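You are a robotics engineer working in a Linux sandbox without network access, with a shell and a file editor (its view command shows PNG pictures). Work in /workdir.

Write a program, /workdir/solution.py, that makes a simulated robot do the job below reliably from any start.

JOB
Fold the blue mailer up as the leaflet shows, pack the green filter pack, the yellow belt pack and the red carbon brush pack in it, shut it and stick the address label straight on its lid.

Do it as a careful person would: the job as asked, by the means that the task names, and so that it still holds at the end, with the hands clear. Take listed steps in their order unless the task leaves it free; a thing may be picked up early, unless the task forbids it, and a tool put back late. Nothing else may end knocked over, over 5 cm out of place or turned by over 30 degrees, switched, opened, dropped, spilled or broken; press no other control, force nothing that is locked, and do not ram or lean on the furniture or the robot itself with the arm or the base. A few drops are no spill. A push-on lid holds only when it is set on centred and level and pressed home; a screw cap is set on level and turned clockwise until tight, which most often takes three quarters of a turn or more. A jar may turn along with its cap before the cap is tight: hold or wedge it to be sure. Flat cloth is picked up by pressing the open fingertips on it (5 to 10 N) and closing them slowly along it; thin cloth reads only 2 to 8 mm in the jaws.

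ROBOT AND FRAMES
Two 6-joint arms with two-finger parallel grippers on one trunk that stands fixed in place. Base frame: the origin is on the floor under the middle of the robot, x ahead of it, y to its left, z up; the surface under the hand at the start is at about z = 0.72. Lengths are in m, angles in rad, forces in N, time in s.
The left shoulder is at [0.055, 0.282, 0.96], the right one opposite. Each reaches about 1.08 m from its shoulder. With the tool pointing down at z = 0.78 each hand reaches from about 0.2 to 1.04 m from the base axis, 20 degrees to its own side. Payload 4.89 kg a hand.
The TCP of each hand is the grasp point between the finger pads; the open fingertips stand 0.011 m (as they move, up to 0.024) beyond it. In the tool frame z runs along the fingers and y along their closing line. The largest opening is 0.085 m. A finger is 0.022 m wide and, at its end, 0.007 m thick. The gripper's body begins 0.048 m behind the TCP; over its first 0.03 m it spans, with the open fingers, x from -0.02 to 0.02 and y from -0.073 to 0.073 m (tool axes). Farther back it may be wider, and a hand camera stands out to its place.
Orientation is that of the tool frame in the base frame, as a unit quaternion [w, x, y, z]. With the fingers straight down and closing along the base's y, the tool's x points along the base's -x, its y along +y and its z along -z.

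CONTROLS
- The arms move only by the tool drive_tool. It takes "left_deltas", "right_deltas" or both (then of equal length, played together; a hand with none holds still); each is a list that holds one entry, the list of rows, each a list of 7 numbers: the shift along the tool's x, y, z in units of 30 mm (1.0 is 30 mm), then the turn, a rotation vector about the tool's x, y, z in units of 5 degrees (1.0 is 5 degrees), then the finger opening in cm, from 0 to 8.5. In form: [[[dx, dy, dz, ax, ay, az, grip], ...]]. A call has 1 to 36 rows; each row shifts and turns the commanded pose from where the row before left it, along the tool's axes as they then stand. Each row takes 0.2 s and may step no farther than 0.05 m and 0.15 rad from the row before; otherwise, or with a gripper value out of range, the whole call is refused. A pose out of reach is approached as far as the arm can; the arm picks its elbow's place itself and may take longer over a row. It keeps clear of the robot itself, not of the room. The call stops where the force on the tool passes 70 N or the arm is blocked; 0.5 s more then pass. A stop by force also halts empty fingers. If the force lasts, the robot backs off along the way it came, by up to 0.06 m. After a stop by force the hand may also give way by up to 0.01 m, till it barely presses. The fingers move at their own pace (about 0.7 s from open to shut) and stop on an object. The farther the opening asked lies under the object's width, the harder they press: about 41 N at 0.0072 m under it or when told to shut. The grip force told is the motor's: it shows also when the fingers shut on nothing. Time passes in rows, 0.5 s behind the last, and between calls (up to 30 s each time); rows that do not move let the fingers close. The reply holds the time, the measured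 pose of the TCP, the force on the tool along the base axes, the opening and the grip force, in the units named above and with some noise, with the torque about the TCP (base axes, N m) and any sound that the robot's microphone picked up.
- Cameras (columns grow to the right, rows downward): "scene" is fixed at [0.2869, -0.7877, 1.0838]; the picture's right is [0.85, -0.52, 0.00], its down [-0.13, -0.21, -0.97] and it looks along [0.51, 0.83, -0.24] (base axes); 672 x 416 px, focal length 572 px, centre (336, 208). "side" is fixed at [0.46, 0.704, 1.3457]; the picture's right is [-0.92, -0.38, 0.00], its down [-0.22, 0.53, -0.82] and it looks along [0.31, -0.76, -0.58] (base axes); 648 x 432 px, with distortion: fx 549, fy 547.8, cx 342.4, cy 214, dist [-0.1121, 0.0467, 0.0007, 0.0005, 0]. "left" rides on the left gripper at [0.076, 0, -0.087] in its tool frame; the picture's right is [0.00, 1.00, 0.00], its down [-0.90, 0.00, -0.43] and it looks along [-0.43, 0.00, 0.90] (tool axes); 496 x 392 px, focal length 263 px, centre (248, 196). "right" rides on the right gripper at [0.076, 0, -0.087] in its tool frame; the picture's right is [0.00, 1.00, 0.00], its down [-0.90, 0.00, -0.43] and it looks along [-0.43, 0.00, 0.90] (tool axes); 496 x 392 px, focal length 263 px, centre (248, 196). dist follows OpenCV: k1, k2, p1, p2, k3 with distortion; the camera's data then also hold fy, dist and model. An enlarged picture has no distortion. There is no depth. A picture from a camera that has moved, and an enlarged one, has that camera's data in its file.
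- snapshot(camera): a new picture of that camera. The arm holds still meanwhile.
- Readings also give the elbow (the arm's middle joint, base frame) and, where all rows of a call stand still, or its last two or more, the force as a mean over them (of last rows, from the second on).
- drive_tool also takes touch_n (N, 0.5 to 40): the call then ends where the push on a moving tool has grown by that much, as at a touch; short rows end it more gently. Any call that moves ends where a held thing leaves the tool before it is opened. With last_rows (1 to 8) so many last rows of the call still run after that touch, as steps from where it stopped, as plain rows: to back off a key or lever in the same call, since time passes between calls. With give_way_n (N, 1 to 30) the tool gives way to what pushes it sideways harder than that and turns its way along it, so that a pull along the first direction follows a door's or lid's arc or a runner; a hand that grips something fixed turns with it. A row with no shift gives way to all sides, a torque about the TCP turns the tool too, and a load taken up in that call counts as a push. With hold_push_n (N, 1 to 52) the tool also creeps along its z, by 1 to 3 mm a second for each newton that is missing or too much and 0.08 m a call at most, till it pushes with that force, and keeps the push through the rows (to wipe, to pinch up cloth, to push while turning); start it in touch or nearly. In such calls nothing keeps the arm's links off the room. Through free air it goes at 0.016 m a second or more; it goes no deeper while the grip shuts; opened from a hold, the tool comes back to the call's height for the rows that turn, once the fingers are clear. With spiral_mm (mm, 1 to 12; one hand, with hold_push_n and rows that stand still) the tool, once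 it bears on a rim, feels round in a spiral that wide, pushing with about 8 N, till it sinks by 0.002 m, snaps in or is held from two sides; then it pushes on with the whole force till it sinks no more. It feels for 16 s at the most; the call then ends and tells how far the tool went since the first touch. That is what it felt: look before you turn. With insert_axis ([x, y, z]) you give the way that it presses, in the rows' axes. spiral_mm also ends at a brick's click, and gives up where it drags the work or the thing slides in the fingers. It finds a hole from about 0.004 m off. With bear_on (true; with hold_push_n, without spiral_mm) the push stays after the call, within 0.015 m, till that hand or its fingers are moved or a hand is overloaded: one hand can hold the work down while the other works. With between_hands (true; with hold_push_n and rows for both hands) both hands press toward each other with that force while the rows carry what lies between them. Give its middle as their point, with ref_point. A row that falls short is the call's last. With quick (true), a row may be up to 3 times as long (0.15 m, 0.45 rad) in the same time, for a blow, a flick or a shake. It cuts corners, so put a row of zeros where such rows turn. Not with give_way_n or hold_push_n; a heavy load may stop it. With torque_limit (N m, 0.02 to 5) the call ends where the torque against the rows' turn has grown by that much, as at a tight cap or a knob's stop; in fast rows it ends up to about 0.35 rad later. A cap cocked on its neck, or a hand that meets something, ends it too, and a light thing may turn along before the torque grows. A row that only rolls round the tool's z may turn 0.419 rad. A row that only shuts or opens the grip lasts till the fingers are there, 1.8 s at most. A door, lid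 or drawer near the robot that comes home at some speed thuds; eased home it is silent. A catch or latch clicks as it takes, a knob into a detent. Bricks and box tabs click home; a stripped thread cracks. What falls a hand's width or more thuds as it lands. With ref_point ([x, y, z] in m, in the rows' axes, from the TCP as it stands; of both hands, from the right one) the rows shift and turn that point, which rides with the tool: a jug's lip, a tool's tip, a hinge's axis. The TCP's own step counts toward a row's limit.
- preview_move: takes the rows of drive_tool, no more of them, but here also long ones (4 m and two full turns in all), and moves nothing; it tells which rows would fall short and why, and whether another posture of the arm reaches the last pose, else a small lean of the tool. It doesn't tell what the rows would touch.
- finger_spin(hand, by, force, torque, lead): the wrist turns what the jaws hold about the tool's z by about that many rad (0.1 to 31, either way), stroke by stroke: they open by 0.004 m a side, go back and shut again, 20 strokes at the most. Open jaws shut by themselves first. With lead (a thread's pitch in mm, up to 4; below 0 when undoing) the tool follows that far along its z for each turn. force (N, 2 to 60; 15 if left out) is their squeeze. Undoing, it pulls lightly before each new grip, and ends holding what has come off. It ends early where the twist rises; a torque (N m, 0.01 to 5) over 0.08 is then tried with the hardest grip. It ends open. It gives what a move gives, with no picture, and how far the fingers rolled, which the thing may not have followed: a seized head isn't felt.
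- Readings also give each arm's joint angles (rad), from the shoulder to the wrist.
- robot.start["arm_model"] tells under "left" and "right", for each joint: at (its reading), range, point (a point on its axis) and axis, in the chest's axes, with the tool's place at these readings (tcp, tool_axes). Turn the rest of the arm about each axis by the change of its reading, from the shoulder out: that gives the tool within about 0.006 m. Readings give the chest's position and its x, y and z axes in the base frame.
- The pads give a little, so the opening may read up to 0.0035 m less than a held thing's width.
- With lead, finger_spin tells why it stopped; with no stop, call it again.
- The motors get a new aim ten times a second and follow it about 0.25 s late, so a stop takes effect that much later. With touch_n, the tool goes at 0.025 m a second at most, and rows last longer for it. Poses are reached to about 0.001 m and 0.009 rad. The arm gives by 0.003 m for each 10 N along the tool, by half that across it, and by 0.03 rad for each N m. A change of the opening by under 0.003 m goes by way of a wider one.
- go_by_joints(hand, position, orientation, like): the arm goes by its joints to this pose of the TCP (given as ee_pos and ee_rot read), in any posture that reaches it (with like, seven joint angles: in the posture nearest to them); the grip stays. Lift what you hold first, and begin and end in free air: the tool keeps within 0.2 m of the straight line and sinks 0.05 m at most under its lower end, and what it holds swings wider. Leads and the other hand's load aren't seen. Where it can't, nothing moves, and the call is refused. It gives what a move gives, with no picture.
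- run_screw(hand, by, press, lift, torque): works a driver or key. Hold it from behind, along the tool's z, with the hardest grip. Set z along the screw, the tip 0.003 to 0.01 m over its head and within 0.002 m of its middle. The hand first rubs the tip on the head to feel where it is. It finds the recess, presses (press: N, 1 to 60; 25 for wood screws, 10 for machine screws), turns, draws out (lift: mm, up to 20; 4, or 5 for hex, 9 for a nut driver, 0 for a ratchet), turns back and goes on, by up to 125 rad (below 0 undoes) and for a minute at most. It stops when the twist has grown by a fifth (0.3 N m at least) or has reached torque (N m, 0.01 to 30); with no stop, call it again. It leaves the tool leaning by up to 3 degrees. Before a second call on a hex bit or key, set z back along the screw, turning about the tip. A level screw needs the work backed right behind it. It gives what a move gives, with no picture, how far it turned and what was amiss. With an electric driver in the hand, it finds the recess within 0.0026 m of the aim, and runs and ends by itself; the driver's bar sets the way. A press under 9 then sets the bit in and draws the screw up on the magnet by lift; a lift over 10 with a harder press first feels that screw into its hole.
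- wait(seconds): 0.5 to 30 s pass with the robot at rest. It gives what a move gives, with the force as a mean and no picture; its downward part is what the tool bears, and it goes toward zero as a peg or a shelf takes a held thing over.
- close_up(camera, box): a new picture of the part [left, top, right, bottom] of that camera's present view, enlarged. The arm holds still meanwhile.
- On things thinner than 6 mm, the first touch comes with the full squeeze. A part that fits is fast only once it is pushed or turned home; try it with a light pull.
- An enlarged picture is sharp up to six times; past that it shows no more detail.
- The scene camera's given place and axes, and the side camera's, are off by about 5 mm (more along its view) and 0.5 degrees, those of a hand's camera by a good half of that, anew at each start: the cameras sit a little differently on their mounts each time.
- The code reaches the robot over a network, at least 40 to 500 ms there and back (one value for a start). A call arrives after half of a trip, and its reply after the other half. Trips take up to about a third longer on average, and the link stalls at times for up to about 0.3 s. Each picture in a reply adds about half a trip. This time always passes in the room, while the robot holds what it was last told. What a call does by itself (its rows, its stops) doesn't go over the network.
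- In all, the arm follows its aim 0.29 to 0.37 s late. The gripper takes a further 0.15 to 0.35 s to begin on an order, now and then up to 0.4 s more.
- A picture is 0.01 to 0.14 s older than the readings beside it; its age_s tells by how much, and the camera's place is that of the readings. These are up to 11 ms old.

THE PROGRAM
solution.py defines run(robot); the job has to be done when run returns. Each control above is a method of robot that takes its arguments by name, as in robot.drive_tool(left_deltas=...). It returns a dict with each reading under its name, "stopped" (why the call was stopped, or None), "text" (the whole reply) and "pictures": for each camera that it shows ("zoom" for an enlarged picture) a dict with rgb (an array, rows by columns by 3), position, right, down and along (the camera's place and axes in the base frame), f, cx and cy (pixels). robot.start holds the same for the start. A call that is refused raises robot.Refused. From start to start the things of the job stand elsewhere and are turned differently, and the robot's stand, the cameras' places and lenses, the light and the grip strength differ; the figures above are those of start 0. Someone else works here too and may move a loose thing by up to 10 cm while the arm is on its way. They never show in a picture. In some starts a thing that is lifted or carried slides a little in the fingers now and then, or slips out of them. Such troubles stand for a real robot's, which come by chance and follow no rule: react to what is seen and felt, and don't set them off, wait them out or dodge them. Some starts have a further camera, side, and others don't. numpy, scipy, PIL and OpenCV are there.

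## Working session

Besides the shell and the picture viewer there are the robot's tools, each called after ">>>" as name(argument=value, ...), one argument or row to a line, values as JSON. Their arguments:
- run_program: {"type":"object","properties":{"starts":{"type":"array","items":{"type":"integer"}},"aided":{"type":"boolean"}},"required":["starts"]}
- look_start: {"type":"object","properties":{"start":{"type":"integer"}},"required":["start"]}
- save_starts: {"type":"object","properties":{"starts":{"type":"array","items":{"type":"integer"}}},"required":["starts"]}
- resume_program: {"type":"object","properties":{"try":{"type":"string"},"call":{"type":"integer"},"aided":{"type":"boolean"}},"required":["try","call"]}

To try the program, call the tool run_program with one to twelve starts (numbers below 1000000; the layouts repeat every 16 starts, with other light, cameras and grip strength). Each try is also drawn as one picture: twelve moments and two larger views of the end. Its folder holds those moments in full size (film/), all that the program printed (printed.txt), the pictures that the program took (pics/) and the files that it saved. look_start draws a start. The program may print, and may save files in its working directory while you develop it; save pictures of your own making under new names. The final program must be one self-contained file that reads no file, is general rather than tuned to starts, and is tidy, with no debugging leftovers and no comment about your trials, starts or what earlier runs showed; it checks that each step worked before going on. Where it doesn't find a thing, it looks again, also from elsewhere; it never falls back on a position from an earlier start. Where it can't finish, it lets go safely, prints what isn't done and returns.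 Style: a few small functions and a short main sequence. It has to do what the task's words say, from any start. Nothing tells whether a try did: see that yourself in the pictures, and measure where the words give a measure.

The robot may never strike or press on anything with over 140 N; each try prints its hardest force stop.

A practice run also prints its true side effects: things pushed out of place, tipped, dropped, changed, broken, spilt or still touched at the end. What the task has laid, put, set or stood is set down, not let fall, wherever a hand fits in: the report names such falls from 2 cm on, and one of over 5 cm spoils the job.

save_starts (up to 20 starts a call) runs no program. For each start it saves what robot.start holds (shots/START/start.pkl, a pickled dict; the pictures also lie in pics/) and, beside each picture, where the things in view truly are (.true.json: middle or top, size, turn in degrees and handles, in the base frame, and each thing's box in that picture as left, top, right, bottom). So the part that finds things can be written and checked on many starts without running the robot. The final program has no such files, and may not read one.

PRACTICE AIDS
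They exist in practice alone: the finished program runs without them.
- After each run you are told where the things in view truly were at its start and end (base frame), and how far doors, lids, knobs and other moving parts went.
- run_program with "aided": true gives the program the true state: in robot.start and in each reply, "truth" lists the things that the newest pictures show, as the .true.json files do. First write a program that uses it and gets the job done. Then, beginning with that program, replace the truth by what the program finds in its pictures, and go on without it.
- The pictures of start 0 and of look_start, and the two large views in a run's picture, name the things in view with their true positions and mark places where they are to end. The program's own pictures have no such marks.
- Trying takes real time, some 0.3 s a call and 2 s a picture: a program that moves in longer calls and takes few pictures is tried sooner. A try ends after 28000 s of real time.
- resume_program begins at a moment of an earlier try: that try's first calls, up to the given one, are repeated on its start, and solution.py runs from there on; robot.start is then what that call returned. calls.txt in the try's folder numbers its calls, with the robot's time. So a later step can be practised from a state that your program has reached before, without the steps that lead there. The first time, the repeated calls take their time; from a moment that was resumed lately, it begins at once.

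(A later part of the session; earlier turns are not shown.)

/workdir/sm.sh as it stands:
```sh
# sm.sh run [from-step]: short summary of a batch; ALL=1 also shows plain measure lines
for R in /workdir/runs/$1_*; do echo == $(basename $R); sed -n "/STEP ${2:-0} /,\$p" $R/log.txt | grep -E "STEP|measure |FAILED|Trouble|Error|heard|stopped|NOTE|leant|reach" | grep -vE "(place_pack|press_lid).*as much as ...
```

>>> run_program(
  starts=[179,180,181,182,183,184,190,203],
)

```text
start 179: the program ran to its end; ended at 864 s after 376 calls; force stops 0; side effects: none; picture: runs/098_start179/film.png
truly, at the start (base frame, m): blue mailer middle [0.711, 0.025, 0.721], turned -114.0 degrees; green filter pack middle [0.737, 0.313, 0.729], turned 150.0 degrees; blue mailer inside top [0.715, 0.023, 0.723], turned -114.0 degrees; yellow belt pack middle [1.025, 0.352, 0.728], turned 100.0 degrees; red carbon brush pack middle [0.957, 0.2, 0.729], turned -137.0 degrees; address label middle [0.909, -0.281, 0.795], turned -94.0 degrees; blue mailer right inner wall middle [0.631, -0.157, 0.721], turned to 0.0 degrees (shut 90.0, open 0.0); blue mailer right front ear middle [0.587, -0.05, 0.721], turned to -0.0 degrees (shut 90.0, open 0.0); blue mailer right wall top middle [0.645, -0.126, 0.721], turned to 0.0 degrees (shut 90.0, open 0.0); blue mailer right outer wall middle [0.659, -0.094, 0.721], turned to -0.0 degrees (shut 90.0, open 0.0); blue mailer left front ear middle [0.682, 0.167, 0.721], turned to -0.0 degrees (shut 90.0, open 0.0); blue mailer right back ear middle [0.74, -0.117, 0.721], turned to 0.0 degrees (shut 90.0, open 0.0); blue mailer front wall middle [0.634, 0.059, 0.721], turned to 0.0 degrees (shut 90.0, open 0.0); blue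 mailer left wall top middle [0.777, 0.176, 0.721], turned to 0.0 degrees (shut 90.0, open 0.0); blue mailer left inner wall middle [0.791, 0.207, 0.721], turned to 0.0 degrees (shut 90.0, open 0.0); blue mailer left outer wall middle [0.763, 0.144, 0.721], turned to -0.0 degrees (shut 90.0, open 0.0)
truly, at the end (base frame, m): blue mailer middle [0.661, 0.03, 0.721], turned -96.0 degrees; green filter pack middle [0.658, -0.019, 0.732], turned 175.0 degrees; blue mailer inside top [0.665, 0.029, 0.723], turned -96.0 degrees; yellow belt pack middle [0.665, 0.036, 0.731], turned 174.0 degrees; red carbon brush pack middle [0.671, 0.089, 0.732], turned 175.0 degrees; address label middle [0.659, 0.011, 0.784], turned -96.0 degrees; blue mailer left wall top middle [0.671, 0.124, 0.784], turned to 91.3 degrees (shut 90.0, open 0.0); blue mailer right wall top middle [0.651, -0.065, 0.785], turned to 88.1 degrees (shut 90.0, open 0.0); blue mailer left front ear middle [0.64, 0.127, 0.752], turned to 89.5 degrees (shut 90.0, open 0.0); blue mailer left lid wing middle [0.671, 0.116, 0.759], turned to 91.4 degrees (shut 90.0, open 0.0); blue mailer right lid wing middle [0.653, -0.056, 0.759], turned to 91.5 degrees (shut 90.0, open 0.0); blue mailer right front ear middle [0.621, -0.062, 0.752], turned to 89.5 degrees (shut 90.0, open 0.0); blue mailer left outer wall middle [0.671, 0.128, 0.753], turned to 89.6 degrees (shut 90.0, open 0.0); blue mailer right outer wall middle [0.65, -0.068, 0.753], turned to 89.6 degrees (shut 90.0, open 0.0); blue mailer right inner wall middle [0.651, -0.061, 0.754], turned to 91.2 degrees (shut 90.0, open 0.0); blue mailer left inner wall middle [0.67, 0.121, 0.753], turned to 88.1 degrees (shut 90.0, open 0.0)
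truly, parts that move: blue mailer right inner wall turns from 90 (shut) to 0 (open) degrees: 0 at the start, 0 to 109.9 on the way, 91.2 at the end; blue mailer right front ear turns from 90 (shut) to 0 (open) degrees: -0 at the start, -50.5 to 167.5 on the way, 89.5 at the end; blue mailer right wall top turns from 90 (shut) to 0 (open) degrees: 0 at the start, -0.3 to 90.2 on the way, 88.1 at the end; blue mailer right outer wall turns from 90 (shut) to 0 (open) degrees: -0 at the start, -0 to 90.5 on the way, 89.6 at the end; blue mailer left front ear turns from 90 (shut) to 0 (open) degrees: -0 at the start, -50.5 to 160.5 on the way, 89.5 at the end; blue mailer right back ear turns from 90 (shut) to 0 (open) degrees: 0 at the start, -33.4 to 154.9 on the way, 89.5 at the end; blue mailer front wall turns from 90 (shut) to 0 (open) degrees: 0 at the start, 0 to 152.8 on the way, 89.1 at the end; blue mailer left wall top turns from 90 (shut) to 0 (open) degrees: 0 at the start, 0 to 94 on the way, 91.3 at the end

start 180: the program ran to its end; ended at 922 s after 360 calls; force stops 0; side effects: none; picture: runs/098_start180/film.png
truly, at the start (base frame, m): blue mailer middle [0.684, -0.075, 0.721], turned -84.0 degrees; green filter pack middle [0.689, 0.254, 0.729], turned 144.0 degrees; blue mailer inside top [0.688, -0.075, 0.723], turned -84.0 degrees; yellow belt pack middle [0.839, 0.262, 0.728], turned -49.0 degrees; red carbon brush pack middle [0.92, 0.137, 0.729], turned 74.0 degrees; address label middle [0.921, -0.377, 0.795], turned -94.0 degrees; blue mailer right inner wall middle [0.704, -0.273, 0.721], turned to 0.0 degrees (shut 90.0, open 0.0); blue mailer right wall top middle [0.7, -0.239, 0.721], turned to 0.0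 degrees (shut 90.0, open 0.0); blue mailer right outer wall middle [0.697, -0.204, 0.721], turned to -0.0 degrees (shut 90.0, open 0.0); blue mailer left inner wall middle [0.664, 0.123, 0.721], turned to 0.0 degrees (shut 90.0, open 0.0); blue mailer right front ear middle [0.612, -0.201, 0.721], turned to -0.0 degrees (shut 90.0, open 0.0); blue mailer right back ear middle [0.779, -0.184, 0.721], turned to 0.0 degrees (shut 90.0, open 0.0); blue mailer left wall top middle [0.667, 0.089, 0.721], turned to 0.0 degrees (shut 90.0, open 0.0); blue mailer left outer wall middle [0.671, 0.054, 0.721], turned to -0.0 degrees (shut 90.0, open 0.0); blue mailer right lid wing middle [0.862, -0.168, 0.721], turned to 0.0 degrees (shut 90.0, open 0.0); label feeder middle [0.969, -0.381, 0.757], turned -94.0 degrees
truly, at the end (base frame, m): blue mailer middle [0.66, -0.039, 0.721], turned -86.0 degrees; green filter pack middle [0.665, -0.093, 0.732], turned -177.0 degrees; blue mailer inside top [0.664, -0.039, 0.723], turned -86.0 degrees; yellow belt pack middle [0.659, 0.017, 0.731], turned 4.0 degrees; red carbon brush pack middle [0.664, -0.038, 0.732], turned 3.0 degrees; address label middle [0.662, -0.058, 0.784], turned -86.0 degrees; blue mailer right wall top middle [0.666, -0.134, 0.785], turned to 86.7 degrees (shut 90.0, open 0.0); blue mailer left wall top middle [0.653, 0.056, 0.784], turned to 92.5 degrees (shut 90.0, open 0.0); blue mailer right front ear middle [0.636, -0.136, 0.752], turned to 89.5 degrees (shut 90.0, open 0.0); blue mailer left front ear middle [0.623, 0.054, 0.752], turned to 89.5 degrees (shut 90.0, open 0.0); blue mailer right lid wing middle [0.666, -0.124, 0.759], turned to 95.0 degrees (shut 90.0, open 0.0); blue mailer right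 outer wall middle [0.666, -0.138, 0.753], turned to 89.6 degrees (shut 90.0, open 0.0); blue mailer left lid wing middle [0.655, 0.046, 0.759], turned to 94.8 degrees (shut 90.0, open 0.0); blue mailer left outer wall middle [0.653, 0.059, 0.753], turned to 89.6 degrees (shut 90.0, open 0.0); blue mailer right inner wall middle [0.666, -0.13, 0.754], turned to 92.7 degrees (shut 90.0, open 0.0); blue mailer left inner wall middle [0.654, 0.052, 0.753], turned to 86.9 degrees (shut 90.0, open 0.0)
truly, parts that move: blue mailer right inner wall turns from 90 (shut) to 0 (open) degrees: 0 at the start, 0 to 107.7 on the way, 92.7 at the end; blue mailer right wall top turns from 90 (shut) to 0 (open) degrees: 0 at the start, -0.3 to 87.7 on the way, 86.7 at the end; blue mailer right outer wall turns from 90 (shut) to 0 (open) degrees: -0 at the start, -0 to 90.5 on the way, 89.6 at the end; blue mailer left inner wall turns from 90 (shut) to 0 (open) degrees: 0 at the start, 0 to 110.3 on the way, 86.9 at the end; blue mailer right front ear turns from 90 (shut) to 0 (open) degrees: -0 at the start, -32.9 to 165.3 on the way, 89.5 at the end; blue mailer right back ear turns from 90 (shut) to 0 (open) degrees: 0 at the start, -33.6 to 156.7 on the way, 89.5 at the end; blue mailer left wall top turns from 90 (shut) to 0 (open) degrees: 0 at the start, 0 to 98.4 on the way, 92.5 at the end; blue mailer left outer wall turns from 90 (shut) to 0 (open) degrees: -0 at the start, -0.1 to 90.4 on the way, 89.6 at the end

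start 181: the program ran to its end; ended at 896 s after 362 calls; force stops 0; side effects: none; picture: runs/098_start181/film.png
truly, at the start (base frame, m): blue mailer middle [0.717, -0.102, 0.721], turned -90.0 degrees; green filter pack middle [0.909, 0.164, 0.729], turned 133.0 degrees; blue mailer inside top [0.721, -0.102, 0.723], turned -90.0 degrees; yellow belt pack middle [0.662, 0.253, 0.728], turned 48.0 degrees; red carbon brush pack middle [0.968, 0.061, 0.729], turned -178.0 degrees; address label middle [0.852, -0.356, 0.795], turned -53.0 degrees; blue mailer right inner wall middle [0.718, -0.301, 0.721], turned to 0.0 degrees (shut 90.0, open 0.0); blue mailer right wall top middle [0.718, -0.267, 0.721], turned to 0.0 degrees (shut 90.0, open 0.0); blue mailer right front ear middle [0.634, -0.221, 0.721], turned to -0.0 degrees (shut 90.0, open 0.0); blue mailer right outer wall middle [0.718, -0.232, 0.721], turned to -0.0 degrees (shut 90.0, open 0.0); blue mailer left inner wall middle [0.716, 0.097, 0.721], turned to 0.0 degrees (shut 90.0, open 0.0); blue mailer right back ear middle [0.801, -0.22, 0.721], turned to 0.0 degrees (shut 90.0, open 0.0); label feeder middle [0.891, -0.327, 0.757], turned -53.0 degrees; blue mailer left wall top middle [0.716, 0.063, 0.721], turned to 0.0 degrees (shut 90.0, open 0.0); blue mailer left outer wall middle [0.716, 0.028, 0.721], turned to -0.0 degrees (shut 90.0, open 0.0); blue mailer front wall middle [0.632, -0.102, 0.721], turned to 0.0 degrees (shut 90.0, open 0.0)
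truly, at the end (base frame, m): blue mailer middle [0.651, -0.024, 0.721], turned -86.0 degrees; green filter pack middle [0.653, 0.029, 0.732], turned -175.0 degrees; blue mailer inside top [0.655, -0.023, 0.723], turned -86.0 degrees; yellow belt pack middle [0.658, -0.081, 0.731], turned 3.0 degrees; red carbon brush pack middle [0.656, -0.025, 0.732], turned -177.0 degrees; address label middle [0.657, -0.042, 0.784], turned -86.0 degrees; blue mailer right wall top middle [0.657, -0.119, 0.785], turned to 86.3 degrees (shut 90.0, open 0.0); blue mailer left wall top middle [0.645, 0.071, 0.784], turned to 92.4 degrees (shut 90.0, open 0.0); blue mailer right front ear middle [0.627, -0.12, 0.752], turned to 89.5 degrees (shut 90.0, open 0.0); blue mailer right lid wing middle [0.658, -0.109, 0.759], turned to 93.9 degrees (shut 90.0, open 0.0); blue mailer right outer wall middle [0.658, -0.122, 0.753], turned to 89.6 degrees (shut 90.0, open 0.0); blue mailer left front ear middle [0.614, 0.069, 0.752], turned to 89.5 degrees (shut 90.0, open 0.0); blue mailer left lid wing middle [0.647, 0.062, 0.759], turned to 93.0 degrees (shut 90.0, open 0.0); blue mailer left outer wall middle [0.644, 0.075, 0.753], turned to 89.6 degrees (shut 90.0, open 0.0); blue mailer right inner wall middle [0.657, -0.115, 0.754], turned to 93.0 degrees (shut 90.0, open 0.0); blue mailer left inner wall middle [0.645, 0.068, 0.753], turned to 87.0 degrees (shut 90.0, open 0.0)
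truly, parts that move: blue mailer right inner wall turns from 90 (shut) to 0 (open) degrees: 0 at the start, 0 to 110.2 on the way, 93 at the end; blue mailer right wall top turns from 90 (shut) to 0 (open) degrees: 0 at the start, -0.4 to 87.6 on the way, 86.3 at the end; blue mailer right front ear turns from 90 (shut) to 0 (open) degrees: -0 at the start, -48.2 to 167.4 on the way, 89.5 at the end; blue mailer right outer wall turns from 90 (shut) to 0 (open) degrees: -0 at the start, -0 to 90.5 on the way, 89.6 at the end; blue mailer left inner wall turns from 90 (shut) to 0 (open) degrees: 0 at the start, 0 to 106.7 on the way, 87 at the end; blue mailer right back ear turns from 90 (shut) to 0 (open) degrees: 0 at the start, -32.1 to 157.7 on the way, 89.5 at the end; blue mailer left wall top turns from 90 (shut) to 0 (open) degrees: 0 at the start, 0 to 93.9 on the way, 92.4 at the end; blue mailer left outer wall turns from 90 (shut) to 0 (open) degrees: -0 at the start, -0.1 to 90.4 on the way, 89.6 at the end

start 182: the program ran to its end; ended at 798 s after 357 calls; force stops 0; side effects: none; picture: runs/098_start182/film.png
truly, at the start (base frame, m): blue mailer middle [0.751, 0.047, 0.721], turned -128.0 degrees; green filter pack middle [0.637, 0.298, 0.729], turned 144.0 degrees; blue mailer inside top [0.754, 0.045, 0.723], turned -128.0 degrees; yellow belt pack middle [0.864, 0.362, 0.728], turned -3.0 degrees; red carbon brush pack middle [0.935, 0.282, 0.729], turned 52.0 degrees; address label middle [0.854, -0.286, 0.795], turned -69.0 degrees; blue mailer right inner wall middle [0.628, -0.11, 0.721], turned to 0.0 degrees (shut 90.0, open 0.0); blue mailer right back ear middle [0.744, -0.098, 0.721], turned to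 0.0 degrees (shut 90.0, open 0.0); label feeder middle [0.899, -0.269, 0.757], turned -69.0 degrees; blue mailer right lid wing middle [0.816, -0.143, 0.721], turned to 0.0 degrees (shut 90.0, open 0.0); blue mailer right wall top middle [0.649, -0.083, 0.721], turned to 0.0 degrees (shut 90.0, open 0.0); blue mailer right outer wall middle [0.671, -0.055, 0.721], turned to -0.0 degrees (shut 90.0, open 0.0); blue mailer right front ear middle [0.612, 0.005, 0.721], turned to -0.0 degrees (shut 90.0, open 0.0); blue mailer lid middle [0.884, -0.057, 0.721], turned to -0.0 degrees (shut 90.0, open 0.0); blue mailer back wall middle [0.818, -0.005, 0.721], turned to -0.0 degrees (shut 90.0, open 0.0); blue mailer tuck flap middle [0.947, -0.106, 0.721], turned to -0.0 degrees (shut 90.0, open 0.0)
truly, at the end (base frame, m): blue mailer middle [0.66, -0.01, 0.721], turned -93.0 degrees; green filter pack middle [0.658, -0.064, 0.732], turned 176.0 degrees; blue mailer inside top [0.664, -0.01, 0.723], turned -93.0 degrees; yellow belt pack middle [0.665, 0.045, 0.731], turned -2.0 degrees; red carbon brush pack middle [0.662, -0.007, 0.732], turned -4.0 degrees; address label middle [0.661, -0.027, 0.784], turned -93.0 degrees; blue mailer right wall top middle [0.655, -0.105, 0.785], turned to 85.9 degrees (shut 90.0, open 0.0); blue mailer left wall top middle [0.665, 0.085, 0.784], turned to 91.7 degrees (shut 90.0, open 0.0); blue mailer left lid wing middle [0.666, 0.076, 0.759], turned to 91.4 degrees (shut 90.0, open 0.0); blue mailer right front ear middle [0.624, -0.103, 0.752], turned to 89.5 degrees (shut 90.0, open 0.0); blue mailer left front ear middle [0.635, 0.087, 0.752], turned to 89.5 degrees (shut 90.0, open 0.0); blue mailer right lid wing middle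 [0.656, -0.097, 0.759], turned to 91.2 degrees (shut 90.0, open 0.0); blue mailer left outer wall middle [0.665, 0.088, 0.753], turned to 89.6 degrees (shut 90.0, open 0.0); blue mailer right outer wall middle [0.654, -0.108, 0.753], turned to 89.6 degrees (shut 90.0, open 0.0); blue mailer right inner wall middle [0.655, -0.101, 0.754], turned to 93.4 degrees (shut 90.0, open 0.0); blue mailer left inner wall middle [0.665, 0.081, 0.753], turned to 87.7 degrees (shut 90.0, open 0.0)
truly, parts that move: blue mailer right inner wall turns from 90 (shut) to 0 (open) degrees: 0 at the start, 0 to 104.7 on the way, 93.4 at the end; blue mailer right back ear turns from 90 (shut) to 0 (open) degrees: 0 at the start, -33.7 to 156.1 on the way, 89.5 at the end; blue mailer right lid wing turns from 90 (shut) to 0 (open) degrees: 0 at the start, 0 to 163.3 on the way, 91.2 at the end; blue mailer right wall top turns from 90 (shut) to 0 (open) degrees: 0 at the start, -0.4 to 87.9 on the way, 85.9 at the end; blue mailer right outer wall turns from 90 (shut) to 0 (open) degrees: -0 at the start, -0.1 to 90.5 on the way, 89.6 at the end; blue mailer right front ear turns from 90 (shut) to 0 (open) degrees: -0 at the start, -37.8 to 167.7 on the way, 89.5 at the end; blue mailer lid turns from 90 (shut) to 0 (open) degrees: -0 at the start, -51.4 to 91.5 on the way, 91.5 at the end; blue mailer back wall turns from 90 (shut) to 0 (open) degrees: -0 at the start, -0 to 149.7 on the way, 91 at the end

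start 183: the program ran to its end; ended at 897 s after 381 calls; force stops 0; side effects: none; picture: runs/098_start183/film.png
truly, at the start (base frame, m): blue mailer middle [0.695, 0.059, 0.721], turned -80.0 degrees; green filter pack middle [0.721, 0.403, 0.729], turned 17.0 degrees; blue mailer inside top [0.699, 0.06, 0.723], turned -80.0 degrees; yellow belt pack middle [0.847, 0.412, 0.728], turned 10.0 degrees; red carbon brush pack middle [0.782, 0.307, 0.729], turned 155.0 degrees; address label middle [0.69, -0.246, 0.795], turned -77.0 degrees; label feeder middle [0.737, -0.235, 0.757], turned -77.0 degrees; blue mailer right inner wall middle [0.729, -0.137, 0.721], turned to 0.0 degrees (shut 90.0, open 0.0); blue mailer right wall top middle [0.723, -0.103, 0.721], turned to 0.0 degrees (shut 90.0, open 0.0); blue mailer right front ear middle [0.633, -0.072, 0.721], turned to -0.0 degrees (shut 90.0, open 0.0); blue mailer right outer wall middle [0.717, -0.069, 0.721], turned to -0.0 degrees (shut 90.0, open 0.0); blue mailer right back ear middle [0.798, -0.043, 0.721], turned to 0.0 degrees (shut 90.0, open 0.0); blue mailer left inner wall middle [0.661, 0.255, 0.721], turned to 0.0 degrees (shut 90.0, open 0.0); blue mailer front wall middle [0.612, 0.045, 0.721], turned to 0.0 degrees (shut 90.0, open 0.0); blue mailer left wall top middle [0.667, 0.222, 0.721], turned to 0.0 degrees (shut 90.0, open 0.0); blue mailer right lid wing middle [0.88, -0.021, 0.721], turned to 0.0 degrees (shut 90.0, open 0.0)
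truly, at the end (base frame, m): blue mailer middle [0.603, 0.114, 0.721], turned -94.0 degrees; blue mailer inside top [0.607, 0.114, 0.723], turned -94.0 degrees; red carbon brush pack middle [0.609, 0.169, 0.732], turned 177.0 degrees; address label middle [0.603, 0.097, 0.784], turned -93.0 degrees; blue mailer right wall top middle [0.597, 0.019, 0.785], turned to 88.7 degrees (shut 90.0, open 0.0); blue mailer left wall top middle [0.609, 0.209, 0.784], turned to 92.5 degrees (shut 90.0, open 0.0); blue mailer left lid wing middle [0.61, 0.201, 0.759], turned to 89.4 degrees (shut 90.0, open 0.0); blue mailer right lid wing middle [0.599, 0.028, 0.759], turned to 90.0 degrees (shut 90.0, open 0.0); blue mailer left front ear middle [0.579, 0.211, 0.752], turned to 89.5 degrees (shut 90.0, open 0.0); blue mailer right front ear middle [0.567, 0.021, 0.752], turned to 89.5 degrees (shut 90.0, open 0.0); blue mailer right outer wall middle [0.597, 0.016, 0.753], turned to 89.6 degrees (shut 90.0, open 0.0); blue mailer left outer wall middle [0.61, 0.213, 0.753], turned to 89.6 degrees (shut 90.0, open 0.0); blue mailer right inner wall middle [0.598, 0.023, 0.754], turned to 90.6 degrees (shut 90.0, open 0.0); blue mailer left inner wall middle [0.609, 0.206, 0.753], turned to 86.8 degrees (shut 90.0, open 0.0); blue mailer right back ear middle [0.627, 0.018, 0.751], turned to 89.5 degrees (shut 90.0, open 0.0); blue mailer left back ear middle [0.639, 0.207, 0.751], turned to 89.5 degrees (shut 90.0, open 0.0)
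truly, parts that move: blue mailer right inner wall turns from 90 (shut) to 0 (open) degrees: 0 at the start, 0 to 109.6 on the way, 90.6 at the end; blue mailer right wall top turns from 90 (shut) to 0 (open) degrees: 0 at the start, -0.4 to 90.6 on the way, 88.7 at the end; blue mailer right front ear turns from 90 (shut) to 0 (open) degrees: -0 at the start, -39.5 to 167.1 on the way, 89.5 at the end; blue mailer right outer wall turns from 90 (shut) to 0 (open) degrees: -0 at the start, -0 to 90.5 on the way, 89.6 at the end; blue mailer right back ear turns from 90 (shut) to 0 (open) degrees: 0 at the start, -34 to 156.7 on the way, 89.5 at the end; blue mailer left inner wall turns from 90 (shut) to 0 (open) degrees: 0 at the start, 0 to 108.6 on the way, 86.8 at the end; blue mailer front wall turns from 90 (shut) to 0 (open) degrees: 0 at the start, 0 to 149.9 on the way, 89.1 at the end; blue mailer left wall top turns from 90 (shut) to 0 (open) degrees: 0 at the start, 0 to 93.8 on the way, 92.5 at the end

start 184: the program ran to its end; ended at 1043 s after 432 calls; force stops 0; side effects: none; picture: runs/098_start184/film.png
truly, at the start (base frame, m): blue mailer middle [0.763, 0.055, 0.721], turned -96.0 degrees; green filter pack middle [0.76, 0.425, 0.729], turned -19.0 degrees; blue mailer inside top [0.767, 0.055, 0.723], turned -96.0 degrees; yellow belt pack middle [1.048, 0.378, 0.728], turned -108.0 degrees; red carbon brush pack middle [0.964, 0.283, 0.729], turned 45.0 degrees; address label middle [1.009, -0.247, 0.795], turned -79.0 degrees; blue mailer left inner wall middle [0.784, 0.253, 0.721], turned to 0.0 degrees (shut 90.0, open 0.0); blue mailer left front ear middle [0.692, 0.182, 0.721], turned to -0.0 degrees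 (shut 90.0, open 0.0); blue mailer left wall top middle [0.78, 0.219, 0.721], turned to 0.0 degrees (shut 90.0, open 0.0); blue mailer right front ear middle [0.668, -0.054, 0.721], turned to -0.0 degrees (shut 90.0, open 0.0); blue mailer right inner wall middle [0.743, -0.143, 0.721], turned to 0.0 degrees (shut 90.0, open 0.0); blue mailer left outer wall middle [0.777, 0.185, 0.721], turned to -0.0 degrees (shut 90.0, open 0.0); blue mailer right wall top middle [0.747, -0.109, 0.721], turned to 0.0 degrees (shut 90.0, open 0.0); blue mailer right outer wall middle [0.75, -0.074, 0.721], turned to -0.0 degrees (shut 90.0, open 0.0); blue mailer front wall middle [0.679, 0.064, 0.721], turned to -0.0 degrees (shut 90.0, open 0.0); blue mailer left back ear middle [0.859, 0.165, 0.721], turned to 0.0 degrees (shut 90.0, open 0.0)
truly, at the end (base frame, m): blue mailer middle [0.771, 0.053, 0.721], turned -93.0 degrees; green filter pack middle [0.771, 0.003, 0.732], turned -6.0 degrees; blue mailer inside top [0.775, 0.053, 0.723], turned -93.0 degrees; yellow belt pack middle [0.772, 0.062, 0.731], turned 177.0 degrees; red carbon brush pack middle [0.776, 0.108, 0.732], turned -2.0 degrees; address label middle [0.773, 0.035, 0.784], turned -93.0 degrees; blue mailer right wall top middle [0.766, -0.042, 0.785], turned to 88.5 degrees (shut 90.0, open 0.0); blue mailer left wall top middle [0.776, 0.148, 0.784], turned to 90.5 degrees (shut 90.0, open 0.0); blue mailer right lid wing middle [0.768, -0.032, 0.759], turned to 94.5 degrees (shut 90.0, open 0.0); blue mailer right front ear middle [0.735, -0.04, 0.752], turned to 89.5 degrees (shut 90.0, open 0.0); blue mailer right outer wall middle [0.766, -0.045, 0.753], turned to 89.6 degrees (shut 90.0, open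 0.0); blue mailer right inner wall middle [0.766, -0.038, 0.754], turned to 90.9 degrees (shut 90.0, open 0.0); blue mailer left front ear middle [0.746, 0.15, 0.752], turned to 89.5 degrees (shut 90.0, open 0.0); blue mailer left lid wing middle [0.777, 0.14, 0.759], turned to 89.8 degrees (shut 90.0, open 0.0); blue mailer left outer wall middle [0.776, 0.152, 0.753], turned to 89.6 degrees (shut 90.0, open 0.0); blue mailer left inner wall middle [0.776, 0.145, 0.753], turned to 88.9 degrees (shut 90.0, open 0.0)
truly, parts that move: blue mailer left inner wall turns from 90 (shut) to 0 (open) degrees: 0 at the start, 0 to 109.5 on the way, 88.9 at the end; blue mailer left front ear turns from 90 (shut) to 0 (open) degrees: -0 at the start, -48.9 to 161.1 on the way, 89.5 at the end; blue mailer left wall top turns from 90 (shut) to 0 (open) degrees: 0 at the start, 0 to 98.9 on the way, 90.5 at the end; blue mailer right front ear turns from 90 (shut) to 0 (open) degrees: -0 at the start, -48.9 to 168.7 on the way, 89.5 at the end; blue mailer right inner wall turns from 90 (shut) to 0 (open) degrees: 0 at the start, 0 to 110 on the way, 90.9 at the end; blue mailer left outer wall turns from 90 (shut) to 0 (open) degrees: -0 at the start, -1.4 to 90.4 on the way, 89.6 at the end; blue mailer right wall top turns from 90 (shut) to 0 (open) degrees: 0 at the start, -0.3 to 89.9 on the way, 88.5 at the end; blue mailer right outer wall turns from 90 (shut) to 0 (open) degrees: -0 at the start, -0 to 90.5 on the way, 89.6 at the end

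start 190: the program ran to its end; ended at 937 s after 409 calls; force stops 0; side effects: none; picture: runs/098_start190/film.png
truly, at the start (base frame, m): blue mailer middle [0.732, 0.098, 0.721], turned -74.0 degrees; green filter pack middle [0.871, 0.426, 0.729], turned 87.0 degrees; blue mailer inside top [0.736, 0.099, 0.723], turned -74.0 degrees; yellow belt pack middle [0.669, 0.439, 0.728], turned -99.0 degrees; red carbon brush pack middle [0.819, 0.322, 0.729], turned 169.0 degrees; address label middle [0.771, -0.206, 0.795], turned -113.0 degrees; blue mailer right front ear middle [0.683, -0.038, 0.721], turned to -0.0 degrees (shut 90.0, open 0.0); blue mailer front wall middle [0.65, 0.076, 0.721], turned to 0.0 degrees (shut 90.0, open 0.0); blue mailer right outer wall middle [0.767, -0.027, 0.721], turned to -0.0 degrees (shut 90.0, open 0.0); blue mailer right wall top middle [0.776, -0.06, 0.721], turned to 0.0 degrees (shut 90.0, open 0.0); blue mailer right inner wall middle [0.786, -0.093, 0.721], turned to 0.0 degrees (shut 90.0, open 0.0); blue mailer left front ear middle [0.62, 0.19, 0.721], turned to -0.0 degrees (shut 90.0, open 0.0); blue mailer left inner wall middle [0.678, 0.29, 0.721], turned to 0.0 degrees (shut 90.0, open 0.0); blue mailer left wall top middle [0.688, 0.257, 0.721], turned to 0.0 degrees (shut 90.0, open 0.0); label feeder middle [0.815, -0.225, 0.757], turned -113.0 degrees; blue mailer right back ear middle [0.844, 0.007, 0.721], turned to 0.0 degrees (shut 90.0, open 0.0)
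truly, at the end (base frame, m): blue mailer middle [0.66, 0.15, 0.721], turned -98.0 degrees; green filter pack middle [0.664, 0.156, 0.732], turned -8.0 degrees; blue mailer inside top [0.664, 0.15, 0.723], turned -98.0 degrees; yellow belt pack middle [0.652, 0.096, 0.731], turned 172.0 degrees; red carbon brush pack middle [0.67, 0.205, 0.732], turned 169.0 degrees; address label middle [0.66, 0.132, 0.784], turned -97.0 degrees; blue mailer left wall top middle [0.673, 0.245, 0.784], turned to 92.8 degrees (shut 90.0, open 0.0); blue mailer right wall top middle [0.647, 0.056, 0.785], turned to 85.3 degrees (shut 90.0, open 0.0); blue mailer left front ear middle [0.642, 0.249, 0.752], turned to 89.5 degrees (shut 90.0, open 0.0); blue mailer left lid wing middle [0.673, 0.236, 0.759], turned to 92.1 degrees (shut 90.0, open 0.0); blue mailer left outer wall middle [0.673, 0.248, 0.753], turned to 89.6 degrees (shut 90.0, open 0.0); blue mailer right lid wing middle [0.65, 0.064, 0.759], turned to 90.2 degrees (shut 90.0, open 0.0); blue mailer right front ear middle [0.617, 0.06, 0.752], turned to 89.5 degrees (shut 90.0, open 0.0); blue mailer right outer wall middle [0.647, 0.053, 0.753], turned to 89.6 degrees (shut 90.0, open 0.0); blue mailer left inner wall middle [0.672, 0.241, 0.753], turned to 86.5 degrees (shut 90.0, open 0.0); blue mailer right inner wall middle [0.648, 0.06, 0.754], turned to 94.0 degrees (shut 90.0, open 0.0)
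truly, parts that move: blue mailer right front ear turns from 90 (shut) to 0 (open) degrees: -0 at the start, -40.9 to 164.3 on the way, 89.5 at the end; blue mailer front wall turns from 90 (shut) to 0 (open) degrees: 0 at the start, 0 to 150.3 on the way, 89.1 at the end; blue mailer right outer wall turns from 90 (shut) to 0 (open) degrees: -0 at the start, -0 to 90.4 on the way, 89.6 at the end; blue mailer right wall top turns from 90 (shut) to 0 (open) degrees: 0 at the start, -0.4 to 86.5 on the way, 85.3 at the end; blue mailer right inner wall turns from 90 (shut) to 0 (open) degrees: 0 at the start, 0 to 108.6 on the way, 94 at the end; blue mailer left front ear turns from 90 (shut) to 0 (open) degrees: -0 at the start, -40.9 to 168.2 on the way, 89.5 at the end; blue mailer left inner wall turns from 90 (shut) to 0 (open) degrees: 0 at the start, 0 to 110.4 on the way, 86.5 at the end; blue mailer left wall top turns from 90 (shut) to 0 (open) degrees: 0 at the start, 0 to 98.7 on the way, 92.8 at the end

start 203: the program ran to its end; ended at 883 s after 389 calls; force stops 0; side effects: none; picture: runs/098_start203/film.png
truly, at the start (base frame, m): blue mailer middle [0.648, -0.106, 0.721], turned -77.0 degrees; green filter pack middle [0.462, 0.15, 0.729], turned 71.0 degrees; blue mailer inside top [0.652, -0.105, 0.723], turned -77.0 degrees; yellow belt pack middle [0.644, 0.342, 0.728], turned -124.0 degrees; red carbon brush pack middle [0.686, 0.23, 0.729], turned -66.0 degrees; address label middle [0.94, -0.314, 0.795], turned -49.0 degrees; blue mailer right outer wall middle [0.679, -0.233, 0.721], turned to -0.0 degrees (shut 90.0, open 0.0); blue mailer right wall top middle [0.687, -0.267, 0.721], turned to 0.0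 degrees (shut 90.0, open 0.0); blue mailer right front ear middle [0.595, -0.241, 0.721], turned to -0.0 degrees (shut 90.0, open 0.0); blue mailer right inner wall middle [0.695, -0.3, 0.721], turned to 0.0 degrees (shut 90.0, open 0.0); blue mailer right back ear middle [0.757, -0.202, 0.721], turned to 0.0 degrees (shut 90.0, open 0.0); blue mailer front wall middle [0.566, -0.126, 0.721], turned to 0.0 degrees (shut 90.0, open 0.0); blue mailer left inner wall middle [0.602, 0.087, 0.721], turned to 0.0 degrees (shut 90.0, open 0.0); blue mailer back wall middle [0.731, -0.086, 0.721], turned to -0.0 degrees (shut 90.0, open 0.0); blue mailer left wall top middle [0.61, 0.054, 0.721], turned to 0.0 degrees (shut 90.0, open 0.0); blue mailer right lid wing middle [0.838, -0.174, 0.721], turned to 0.0 degrees (shut 90.0, open 0.0)
truly, at the end (base frame, m): blue mailer middle [0.612, -0.12, 0.721], turned -51.0 degrees; green filter pack middle [0.647, -0.159, 0.732], turned -142.0 degrees; blue mailer inside top [0.616, -0.117, 0.723], turned -51.0 degrees; yellow belt pack middle [0.578, -0.074, 0.731], turned -140.0 degrees; red carbon brush pack middle [0.612, -0.111, 0.732], turned 39.0 degrees; address label middle [0.62, -0.132, 0.784], turned -49.0 degrees; blue mailer left wall top middle [0.552, -0.046, 0.785], turned to 88.3 degrees (shut 90.0, open 0.0); blue mailer right wall top middle [0.673, -0.194, 0.785], turned to 86.0 degrees (shut 90.0, open 0.0); blue mailer left front ear middle [0.529, -0.066, 0.752], turned to 89.5 degrees (shut 90.0, open 0.0); blue mailer left lid wing middle [0.559, -0.052, 0.759], turned to 91.2 degrees (shut 90.0, open 0.0); blue mailer left outer wall middle [0.55, -0.044, 0.753], turned to 89.6 degrees (shut 90.0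, open 0.0); blue mailer right front ear middle [0.649, -0.213, 0.752], turned to 89.5 degrees (shut 90.0, open 0.0); blue mailer right lid wing middle [0.668, -0.185, 0.759], turned to 93.3 degrees (shut 90.0, open 0.0); blue mailer right outer wall middle [0.675, -0.196, 0.753], turned to 89.6 degrees (shut 90.0, open 0.0); blue mailer left inner wall middle [0.555, -0.049, 0.754], turned to 91.1 degrees (shut 90.0, open 0.0); blue mailer right inner wall middle [0.67, -0.191, 0.754], turned to 93.3 degrees (shut 90.0, open 0.0)
truly, parts that move: blue mailer right outer wall turns from 90 (shut) to 0 (open) degrees: -0 at the start, -0 to 90.5 on the way, 89.6 at the end; blue mailer right wall top turns from 90 (shut) to 0 (open) degrees: 0 at the start, -0.4 to 86.4 on the way, 86 at the end; blue mailer right front ear turns from 90 (shut) to 0 (open) degrees: -0 at the start, -32.3 to 170.3 on the way, 89.5 at the end; blue mailer right inner wall turns from 90 (shut) to 0 (open) degrees: 0 at the start, 0 to 109 on the way, 93.3 at the end; blue mailer right back ear turns from 90 (shut) to 0 (open) degrees: 0 at the start, -33.4 to 155.8 on the way, 89.5 at the end; blue mailer front wall turns from 90 (shut) to 0 (open) degrees: 0 at the start, 0 to 148.1 on the way, 89.1 at the end; blue mailer left inner wall turns from 90 (shut) to 0 (open) degrees: 0 at the start, 0 to 110.3 on the way, 91.1 at the end; blue mailer back wall turns from 90 (shut) to 0 (open) degrees: -0 at the start, -0 to 150 on the way, 91.2 at the end
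```

```bash
cd /workdir; cp main.py good_098.py; W=170 ./sm.sh 098 | head -150
```

```text
== 098_start179
S1  0.91 moved [25.2 -1. ] -9.8 
S1  0.91 moved [19.4 -1.8] -8.0 
S10 #252 t=552 pick_pack>rake:1069 L[328.5 363.5 23.4] F[-0.5 -0.1 0.8] g0.0 stopped in row 6 (left hand): the force on the tool changed by as much as was asked; the comm
S10 #270 t=589 draw_pack>rake:1069 L[ 5.5 -55.9 24.2] F[-0.2 -0. -0.3] g0.1 stopped in row 6 (left hand): the force on the tool changed by as much as was asked; the comma
STEP 18 press the label down (call 365)
== 098_start180
S1  0.93 moved [ 9.6 -9.8] 0.4 
S10 #249 t=600 pick_pack>rake:1069 L[271.4 161.6 24.3] F[ 0.1 -0.2 1.9] g0.1 stopped in row 6 (left hand): the force on the tool changed by as much as was asked; the comm
STEP 18 press the label down (call 349)
== 098_start181
S1  0.92 moved [ 11.7 -12.9] -0.1 
S10 #251 t=583 pick_pack>rake:1069 L[325.2 68.4 24.4] F[0.3 0.4 1.3] g0.0 stopped in row 6 (left hand): the force on the tool changed by as much as was asked; the command
STEP 18 press the label down (call 351)
== 098_start182
S1  0.86 moved [23.6 11.8] -10.4 
S1  0.88 moved [16.4 3.3] -6.6 
STEP 18 press the label down (call 346)
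== 098_start183
S1  0.92 moved [21.7 -9.8] 4.5 
S1  0.93 moved [10.8 -2.8] 2.8 
S10 #262 t=585 draw_pack>rake:1069 L[ 3.7 58.3 24.1] F[0.9 0.4 0.2] g0.2 stopped in row 6 (left hand): the force on the tool changed by as much as was asked; the commande
STEP 18 press the label down (call 370)
== 098_start184
S1  0.93 moved [8.5 0.3] -3.0 
S1  0.93 moved [7.4 0.2] -2.4 
S8  NOTE Trouble: the side wall does not fold flat
S8  0.85 moved [1. 2.6] 0.1 F=91 B=91 LO=-1 LT=20 LI=-19
S10 #274 t=642 pick_pack>rake:1069 L[261.4 343.3 23.3] F[ 0.2 -0.9 0.4] g0.1 stopped in row 6 (left hand): the force on the tool changed by as much as was asked; the comm
S10 #298 t=693 draw_pack>rake:1069 L[ 3.8 58.4 24.2] F[ 0.5 -0.2 1.1] g0.2 stopped in row 6 (left hand): the force on the tool changed by as much as was asked; the comman
S14 #380 t=902 attempt>tuck_lid_in:1282 L[ -2.8 105.7 62.6] F[-3.5 0.2 30.6] g65.6 R[ 43.7 9.6 222.7] F[ 0. -0.2 -0.4] g85.0 right OOR: row 16 (row 16: joint 3 at its end
STEP 18 press the label down (call 421)
== 098_start190
S1  0.94 moved [20. -9.4] 6.2 
S1  0.92 moved [10.2 -2. ] 3.4 
S3  0.80 moved [ 2.1 -7.9] -1.8 F=86 B=40
S10 #264 t=584 draw_pack>rake:1069 L[ 3.4 57.9 24.3] F[ 0.7 -0.8 -0.1] g0.0 stopped in row 6 (left hand): the force on the tool changed by as much as was asked; the comma
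STEP 18 press the label down (call 398)
== 098_start203
S1  0.92 moved [16.9 -4. ] -8.0 
S1  0.91 moved [11.2 -2.2] -4.5 
S10 #273 t=588 draw_pack>rake:1069 L[ 3.9 58.1 23.1] F[-0.3 -0.3 1.5] g0.2 stopped in row 6 (left hand): the force on the tool changed by as much as was asked; the comman
STEP 18 press the label down (call 378)
```

```bash
cd /workdir; ls runs | tail -12; grep -n -i "pack" runs/098_start183/log.txt | cut -c1-220 | head -40; cat runs/098_start183/printed.txt | tail -20
```

```text
095_start187
095_start188
096_start174
097_start174
098_start179
098_start180
098_start181
098_start182
098_start183
098_start184
098_start190
098_start203
168:STEP 10 put the packs in (call 191)
169:#192 t=455 packs_inside>travel:1044 L[  4.    0.5 168.9] F[-0.7 -0.2  0.6] g84.5
170:   packs 
171:#194 t=459 locate_pack>travel:1044 L[ 53.6 295.2 148.5] F[ 0.3 -0.3  0.8] g84.5
172:#196 t=461 pick_pack>travel:1044 L[105.5 294.8  99.3] F[ 0.  -0.4 -0.9] g69.8
173:#197 t=462 fill_tray>pick_pack:1091 L[105.4 293.8  43.4] F[ 0.5 -0.1  1.5] g69.8
174:#199 t=465 fill_tray>pick_pack:1095 L[105.5 294.7   9.3] F[0.1 0.3 0.4] g69.8
175:#200 t=467 fill_tray>pick_pack:1096 L[105.1 293.3  10.1] F[ 0.2  0.  -0.1] g50.1
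176:#201 t=469 fill_tray>pick_pack:1098 L[105.  294.4  98.1] F[-0.3  0.2  0.8] g50.1
177:#202 t=472 place_pack>travel:1044 L[ -4.7 -20.4  98.8] F[ 0.8 -0.9  0.8] g50.1
178:#203 t=473 fill_tray>place_pack:1111 L[  2.9 -19.8  29.7] F[-0.4  0.2 -0.5] g50.1
179:#204 t=476 fill_tray>place_pack:1112 L[  2.4 -20.4  12.5] F[-0.1  0.4  0.3] g50.1 stopped in row 7 (left hand): the force on the tool changed by as much as was asked; the commanded pose now li
180:#205 t=478 fill_tray>place_pack:1115 L[ -6.2 -20.  101.6] F[0.7 0.  0.5] g55.0
181:#206 t=482 packs_inside>travel:1044 L[  3.4  -1.4 168. ] F[-0.1 -0.2 -0.4] g85.0
182:   packs g[  3.  -19.7   0. ]
190:#218 t=502 packs_inside>travel:1044 L[  2.2   0.3 167.6] F[-0.9 -0.4 -0.4] g85.0
191:   packs g[  2.5 -51.1  -0.9]
192:#220 t=506 locate_pack>travel:1044 L[123.4 207.8 148.9] F[-1.8 -0.1  0. ] g85.0
193:#222 t=509 pick_pack>travel:1044 L[171.1 204.1  98.6] F[-0.6  0.1 -0.5] g56.3
194:#223 t=510 fill_tray>pick_pack:1091 L[172.6 204.6  44.9] F[1.  0.1 0.2] g56.3
195:#225 t=513 fill_tray>pick_pack:1095 L[173.8 203.9   9.9] F[ 0.3 -0.4  1.1] g56.3
196:#226 t=516 fill_tray>pick_pack:1096 L[173.1 203.3  10.1] F[0.2 0.2 0.5] g36.0
197:#227 t=517 fill_tray>pick_pack:1098 L[173.  205.7  98.7] F[ 0.  -0.6  0. ] g36.0
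198:#228 t=520 place_pack>travel:1044 L[ -4.2  24.1 100.7] F[-0.5 -0.7  0.2] g36.0
199:#229 t=522 fill_tray>place_pack:1111 L[ 4.1 23.3 27.3] F[0.4 0.5 0.1] g36.0
200:#230 t=524 fill_tray>place_pack:1112 L[ 3.5 24.4 12.5] F[-1.1 -0.4  0.7] g36.0 stopped in row 7 (left hand): the force on the tool changed by as much as was asked; the commanded pose now li
201:#231 t=526 fill_tray>place_pack:1115 L[ -5.4  24.1 100.9] F[-0.4  0.3 -0.3] g40.8
202:#232 t=530 packs_inside>travel:1044 L[  3.6  -0.7 166.9] F[-0.6 -0.   0.4] g84.7
203:   packs g[  2.5 -51.1  -1.2] r[ 3.6 25.2  0.2]
211:#244 t=551 packs_inside>travel:1044 L[  2.5   1.2 167.8] F[-0.4  0.6  0.1] g85.0
212:   packs g[  2.4 -51.3  -1.1] r[ 3.3 60.9  1. ]
213:#246 t=555 locate_pack>travel:1044 L[180.  310.9 149.5] F[1.3 0.4 0.1] g85.0
214:#248 t=557 pick_pack>travel:1044 L[230.5 313.3  98.6] F[0.3 0.5 0.1] g62.3
215:#249 t=559 fill_tray>pick_pack:1091 L[230.2 313.7  44.4] F[-0.8 -0.2 -0.1] g62.3
216:#251 t=561 fill_tray>pick_pack:1095 L[230.7 313.7  10.1] F[-0.1 -0.4  0. ] g62.3
217:#252 t=564 fill_tray>pick_pack:1096 L[230.3 313.7  10.5] F[ 0.  -0.1 -0.3] g41.3
218:#253 t=565 fill_tray>pick_pack:1098 L[230.3 312.8  97.5] F[-0.4  0.4 -0.3] g41.3
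219:#254 t=569 place_pack>travel:1044 L[-4.6  8.4 98.6] F[-0.2  0.3  0.6] g41.3
220:#255 t=570 fill_tray>place_pack:1111 L[ 2.3  8.2 28.1] F[-1.2 -0.4  0.1] g41.3
221:#256 t=572 fill_tray>place_pack:1112 L[ 3.5  8.5 17.8] F[-0.2  0.6 -0.7] g41.3
```

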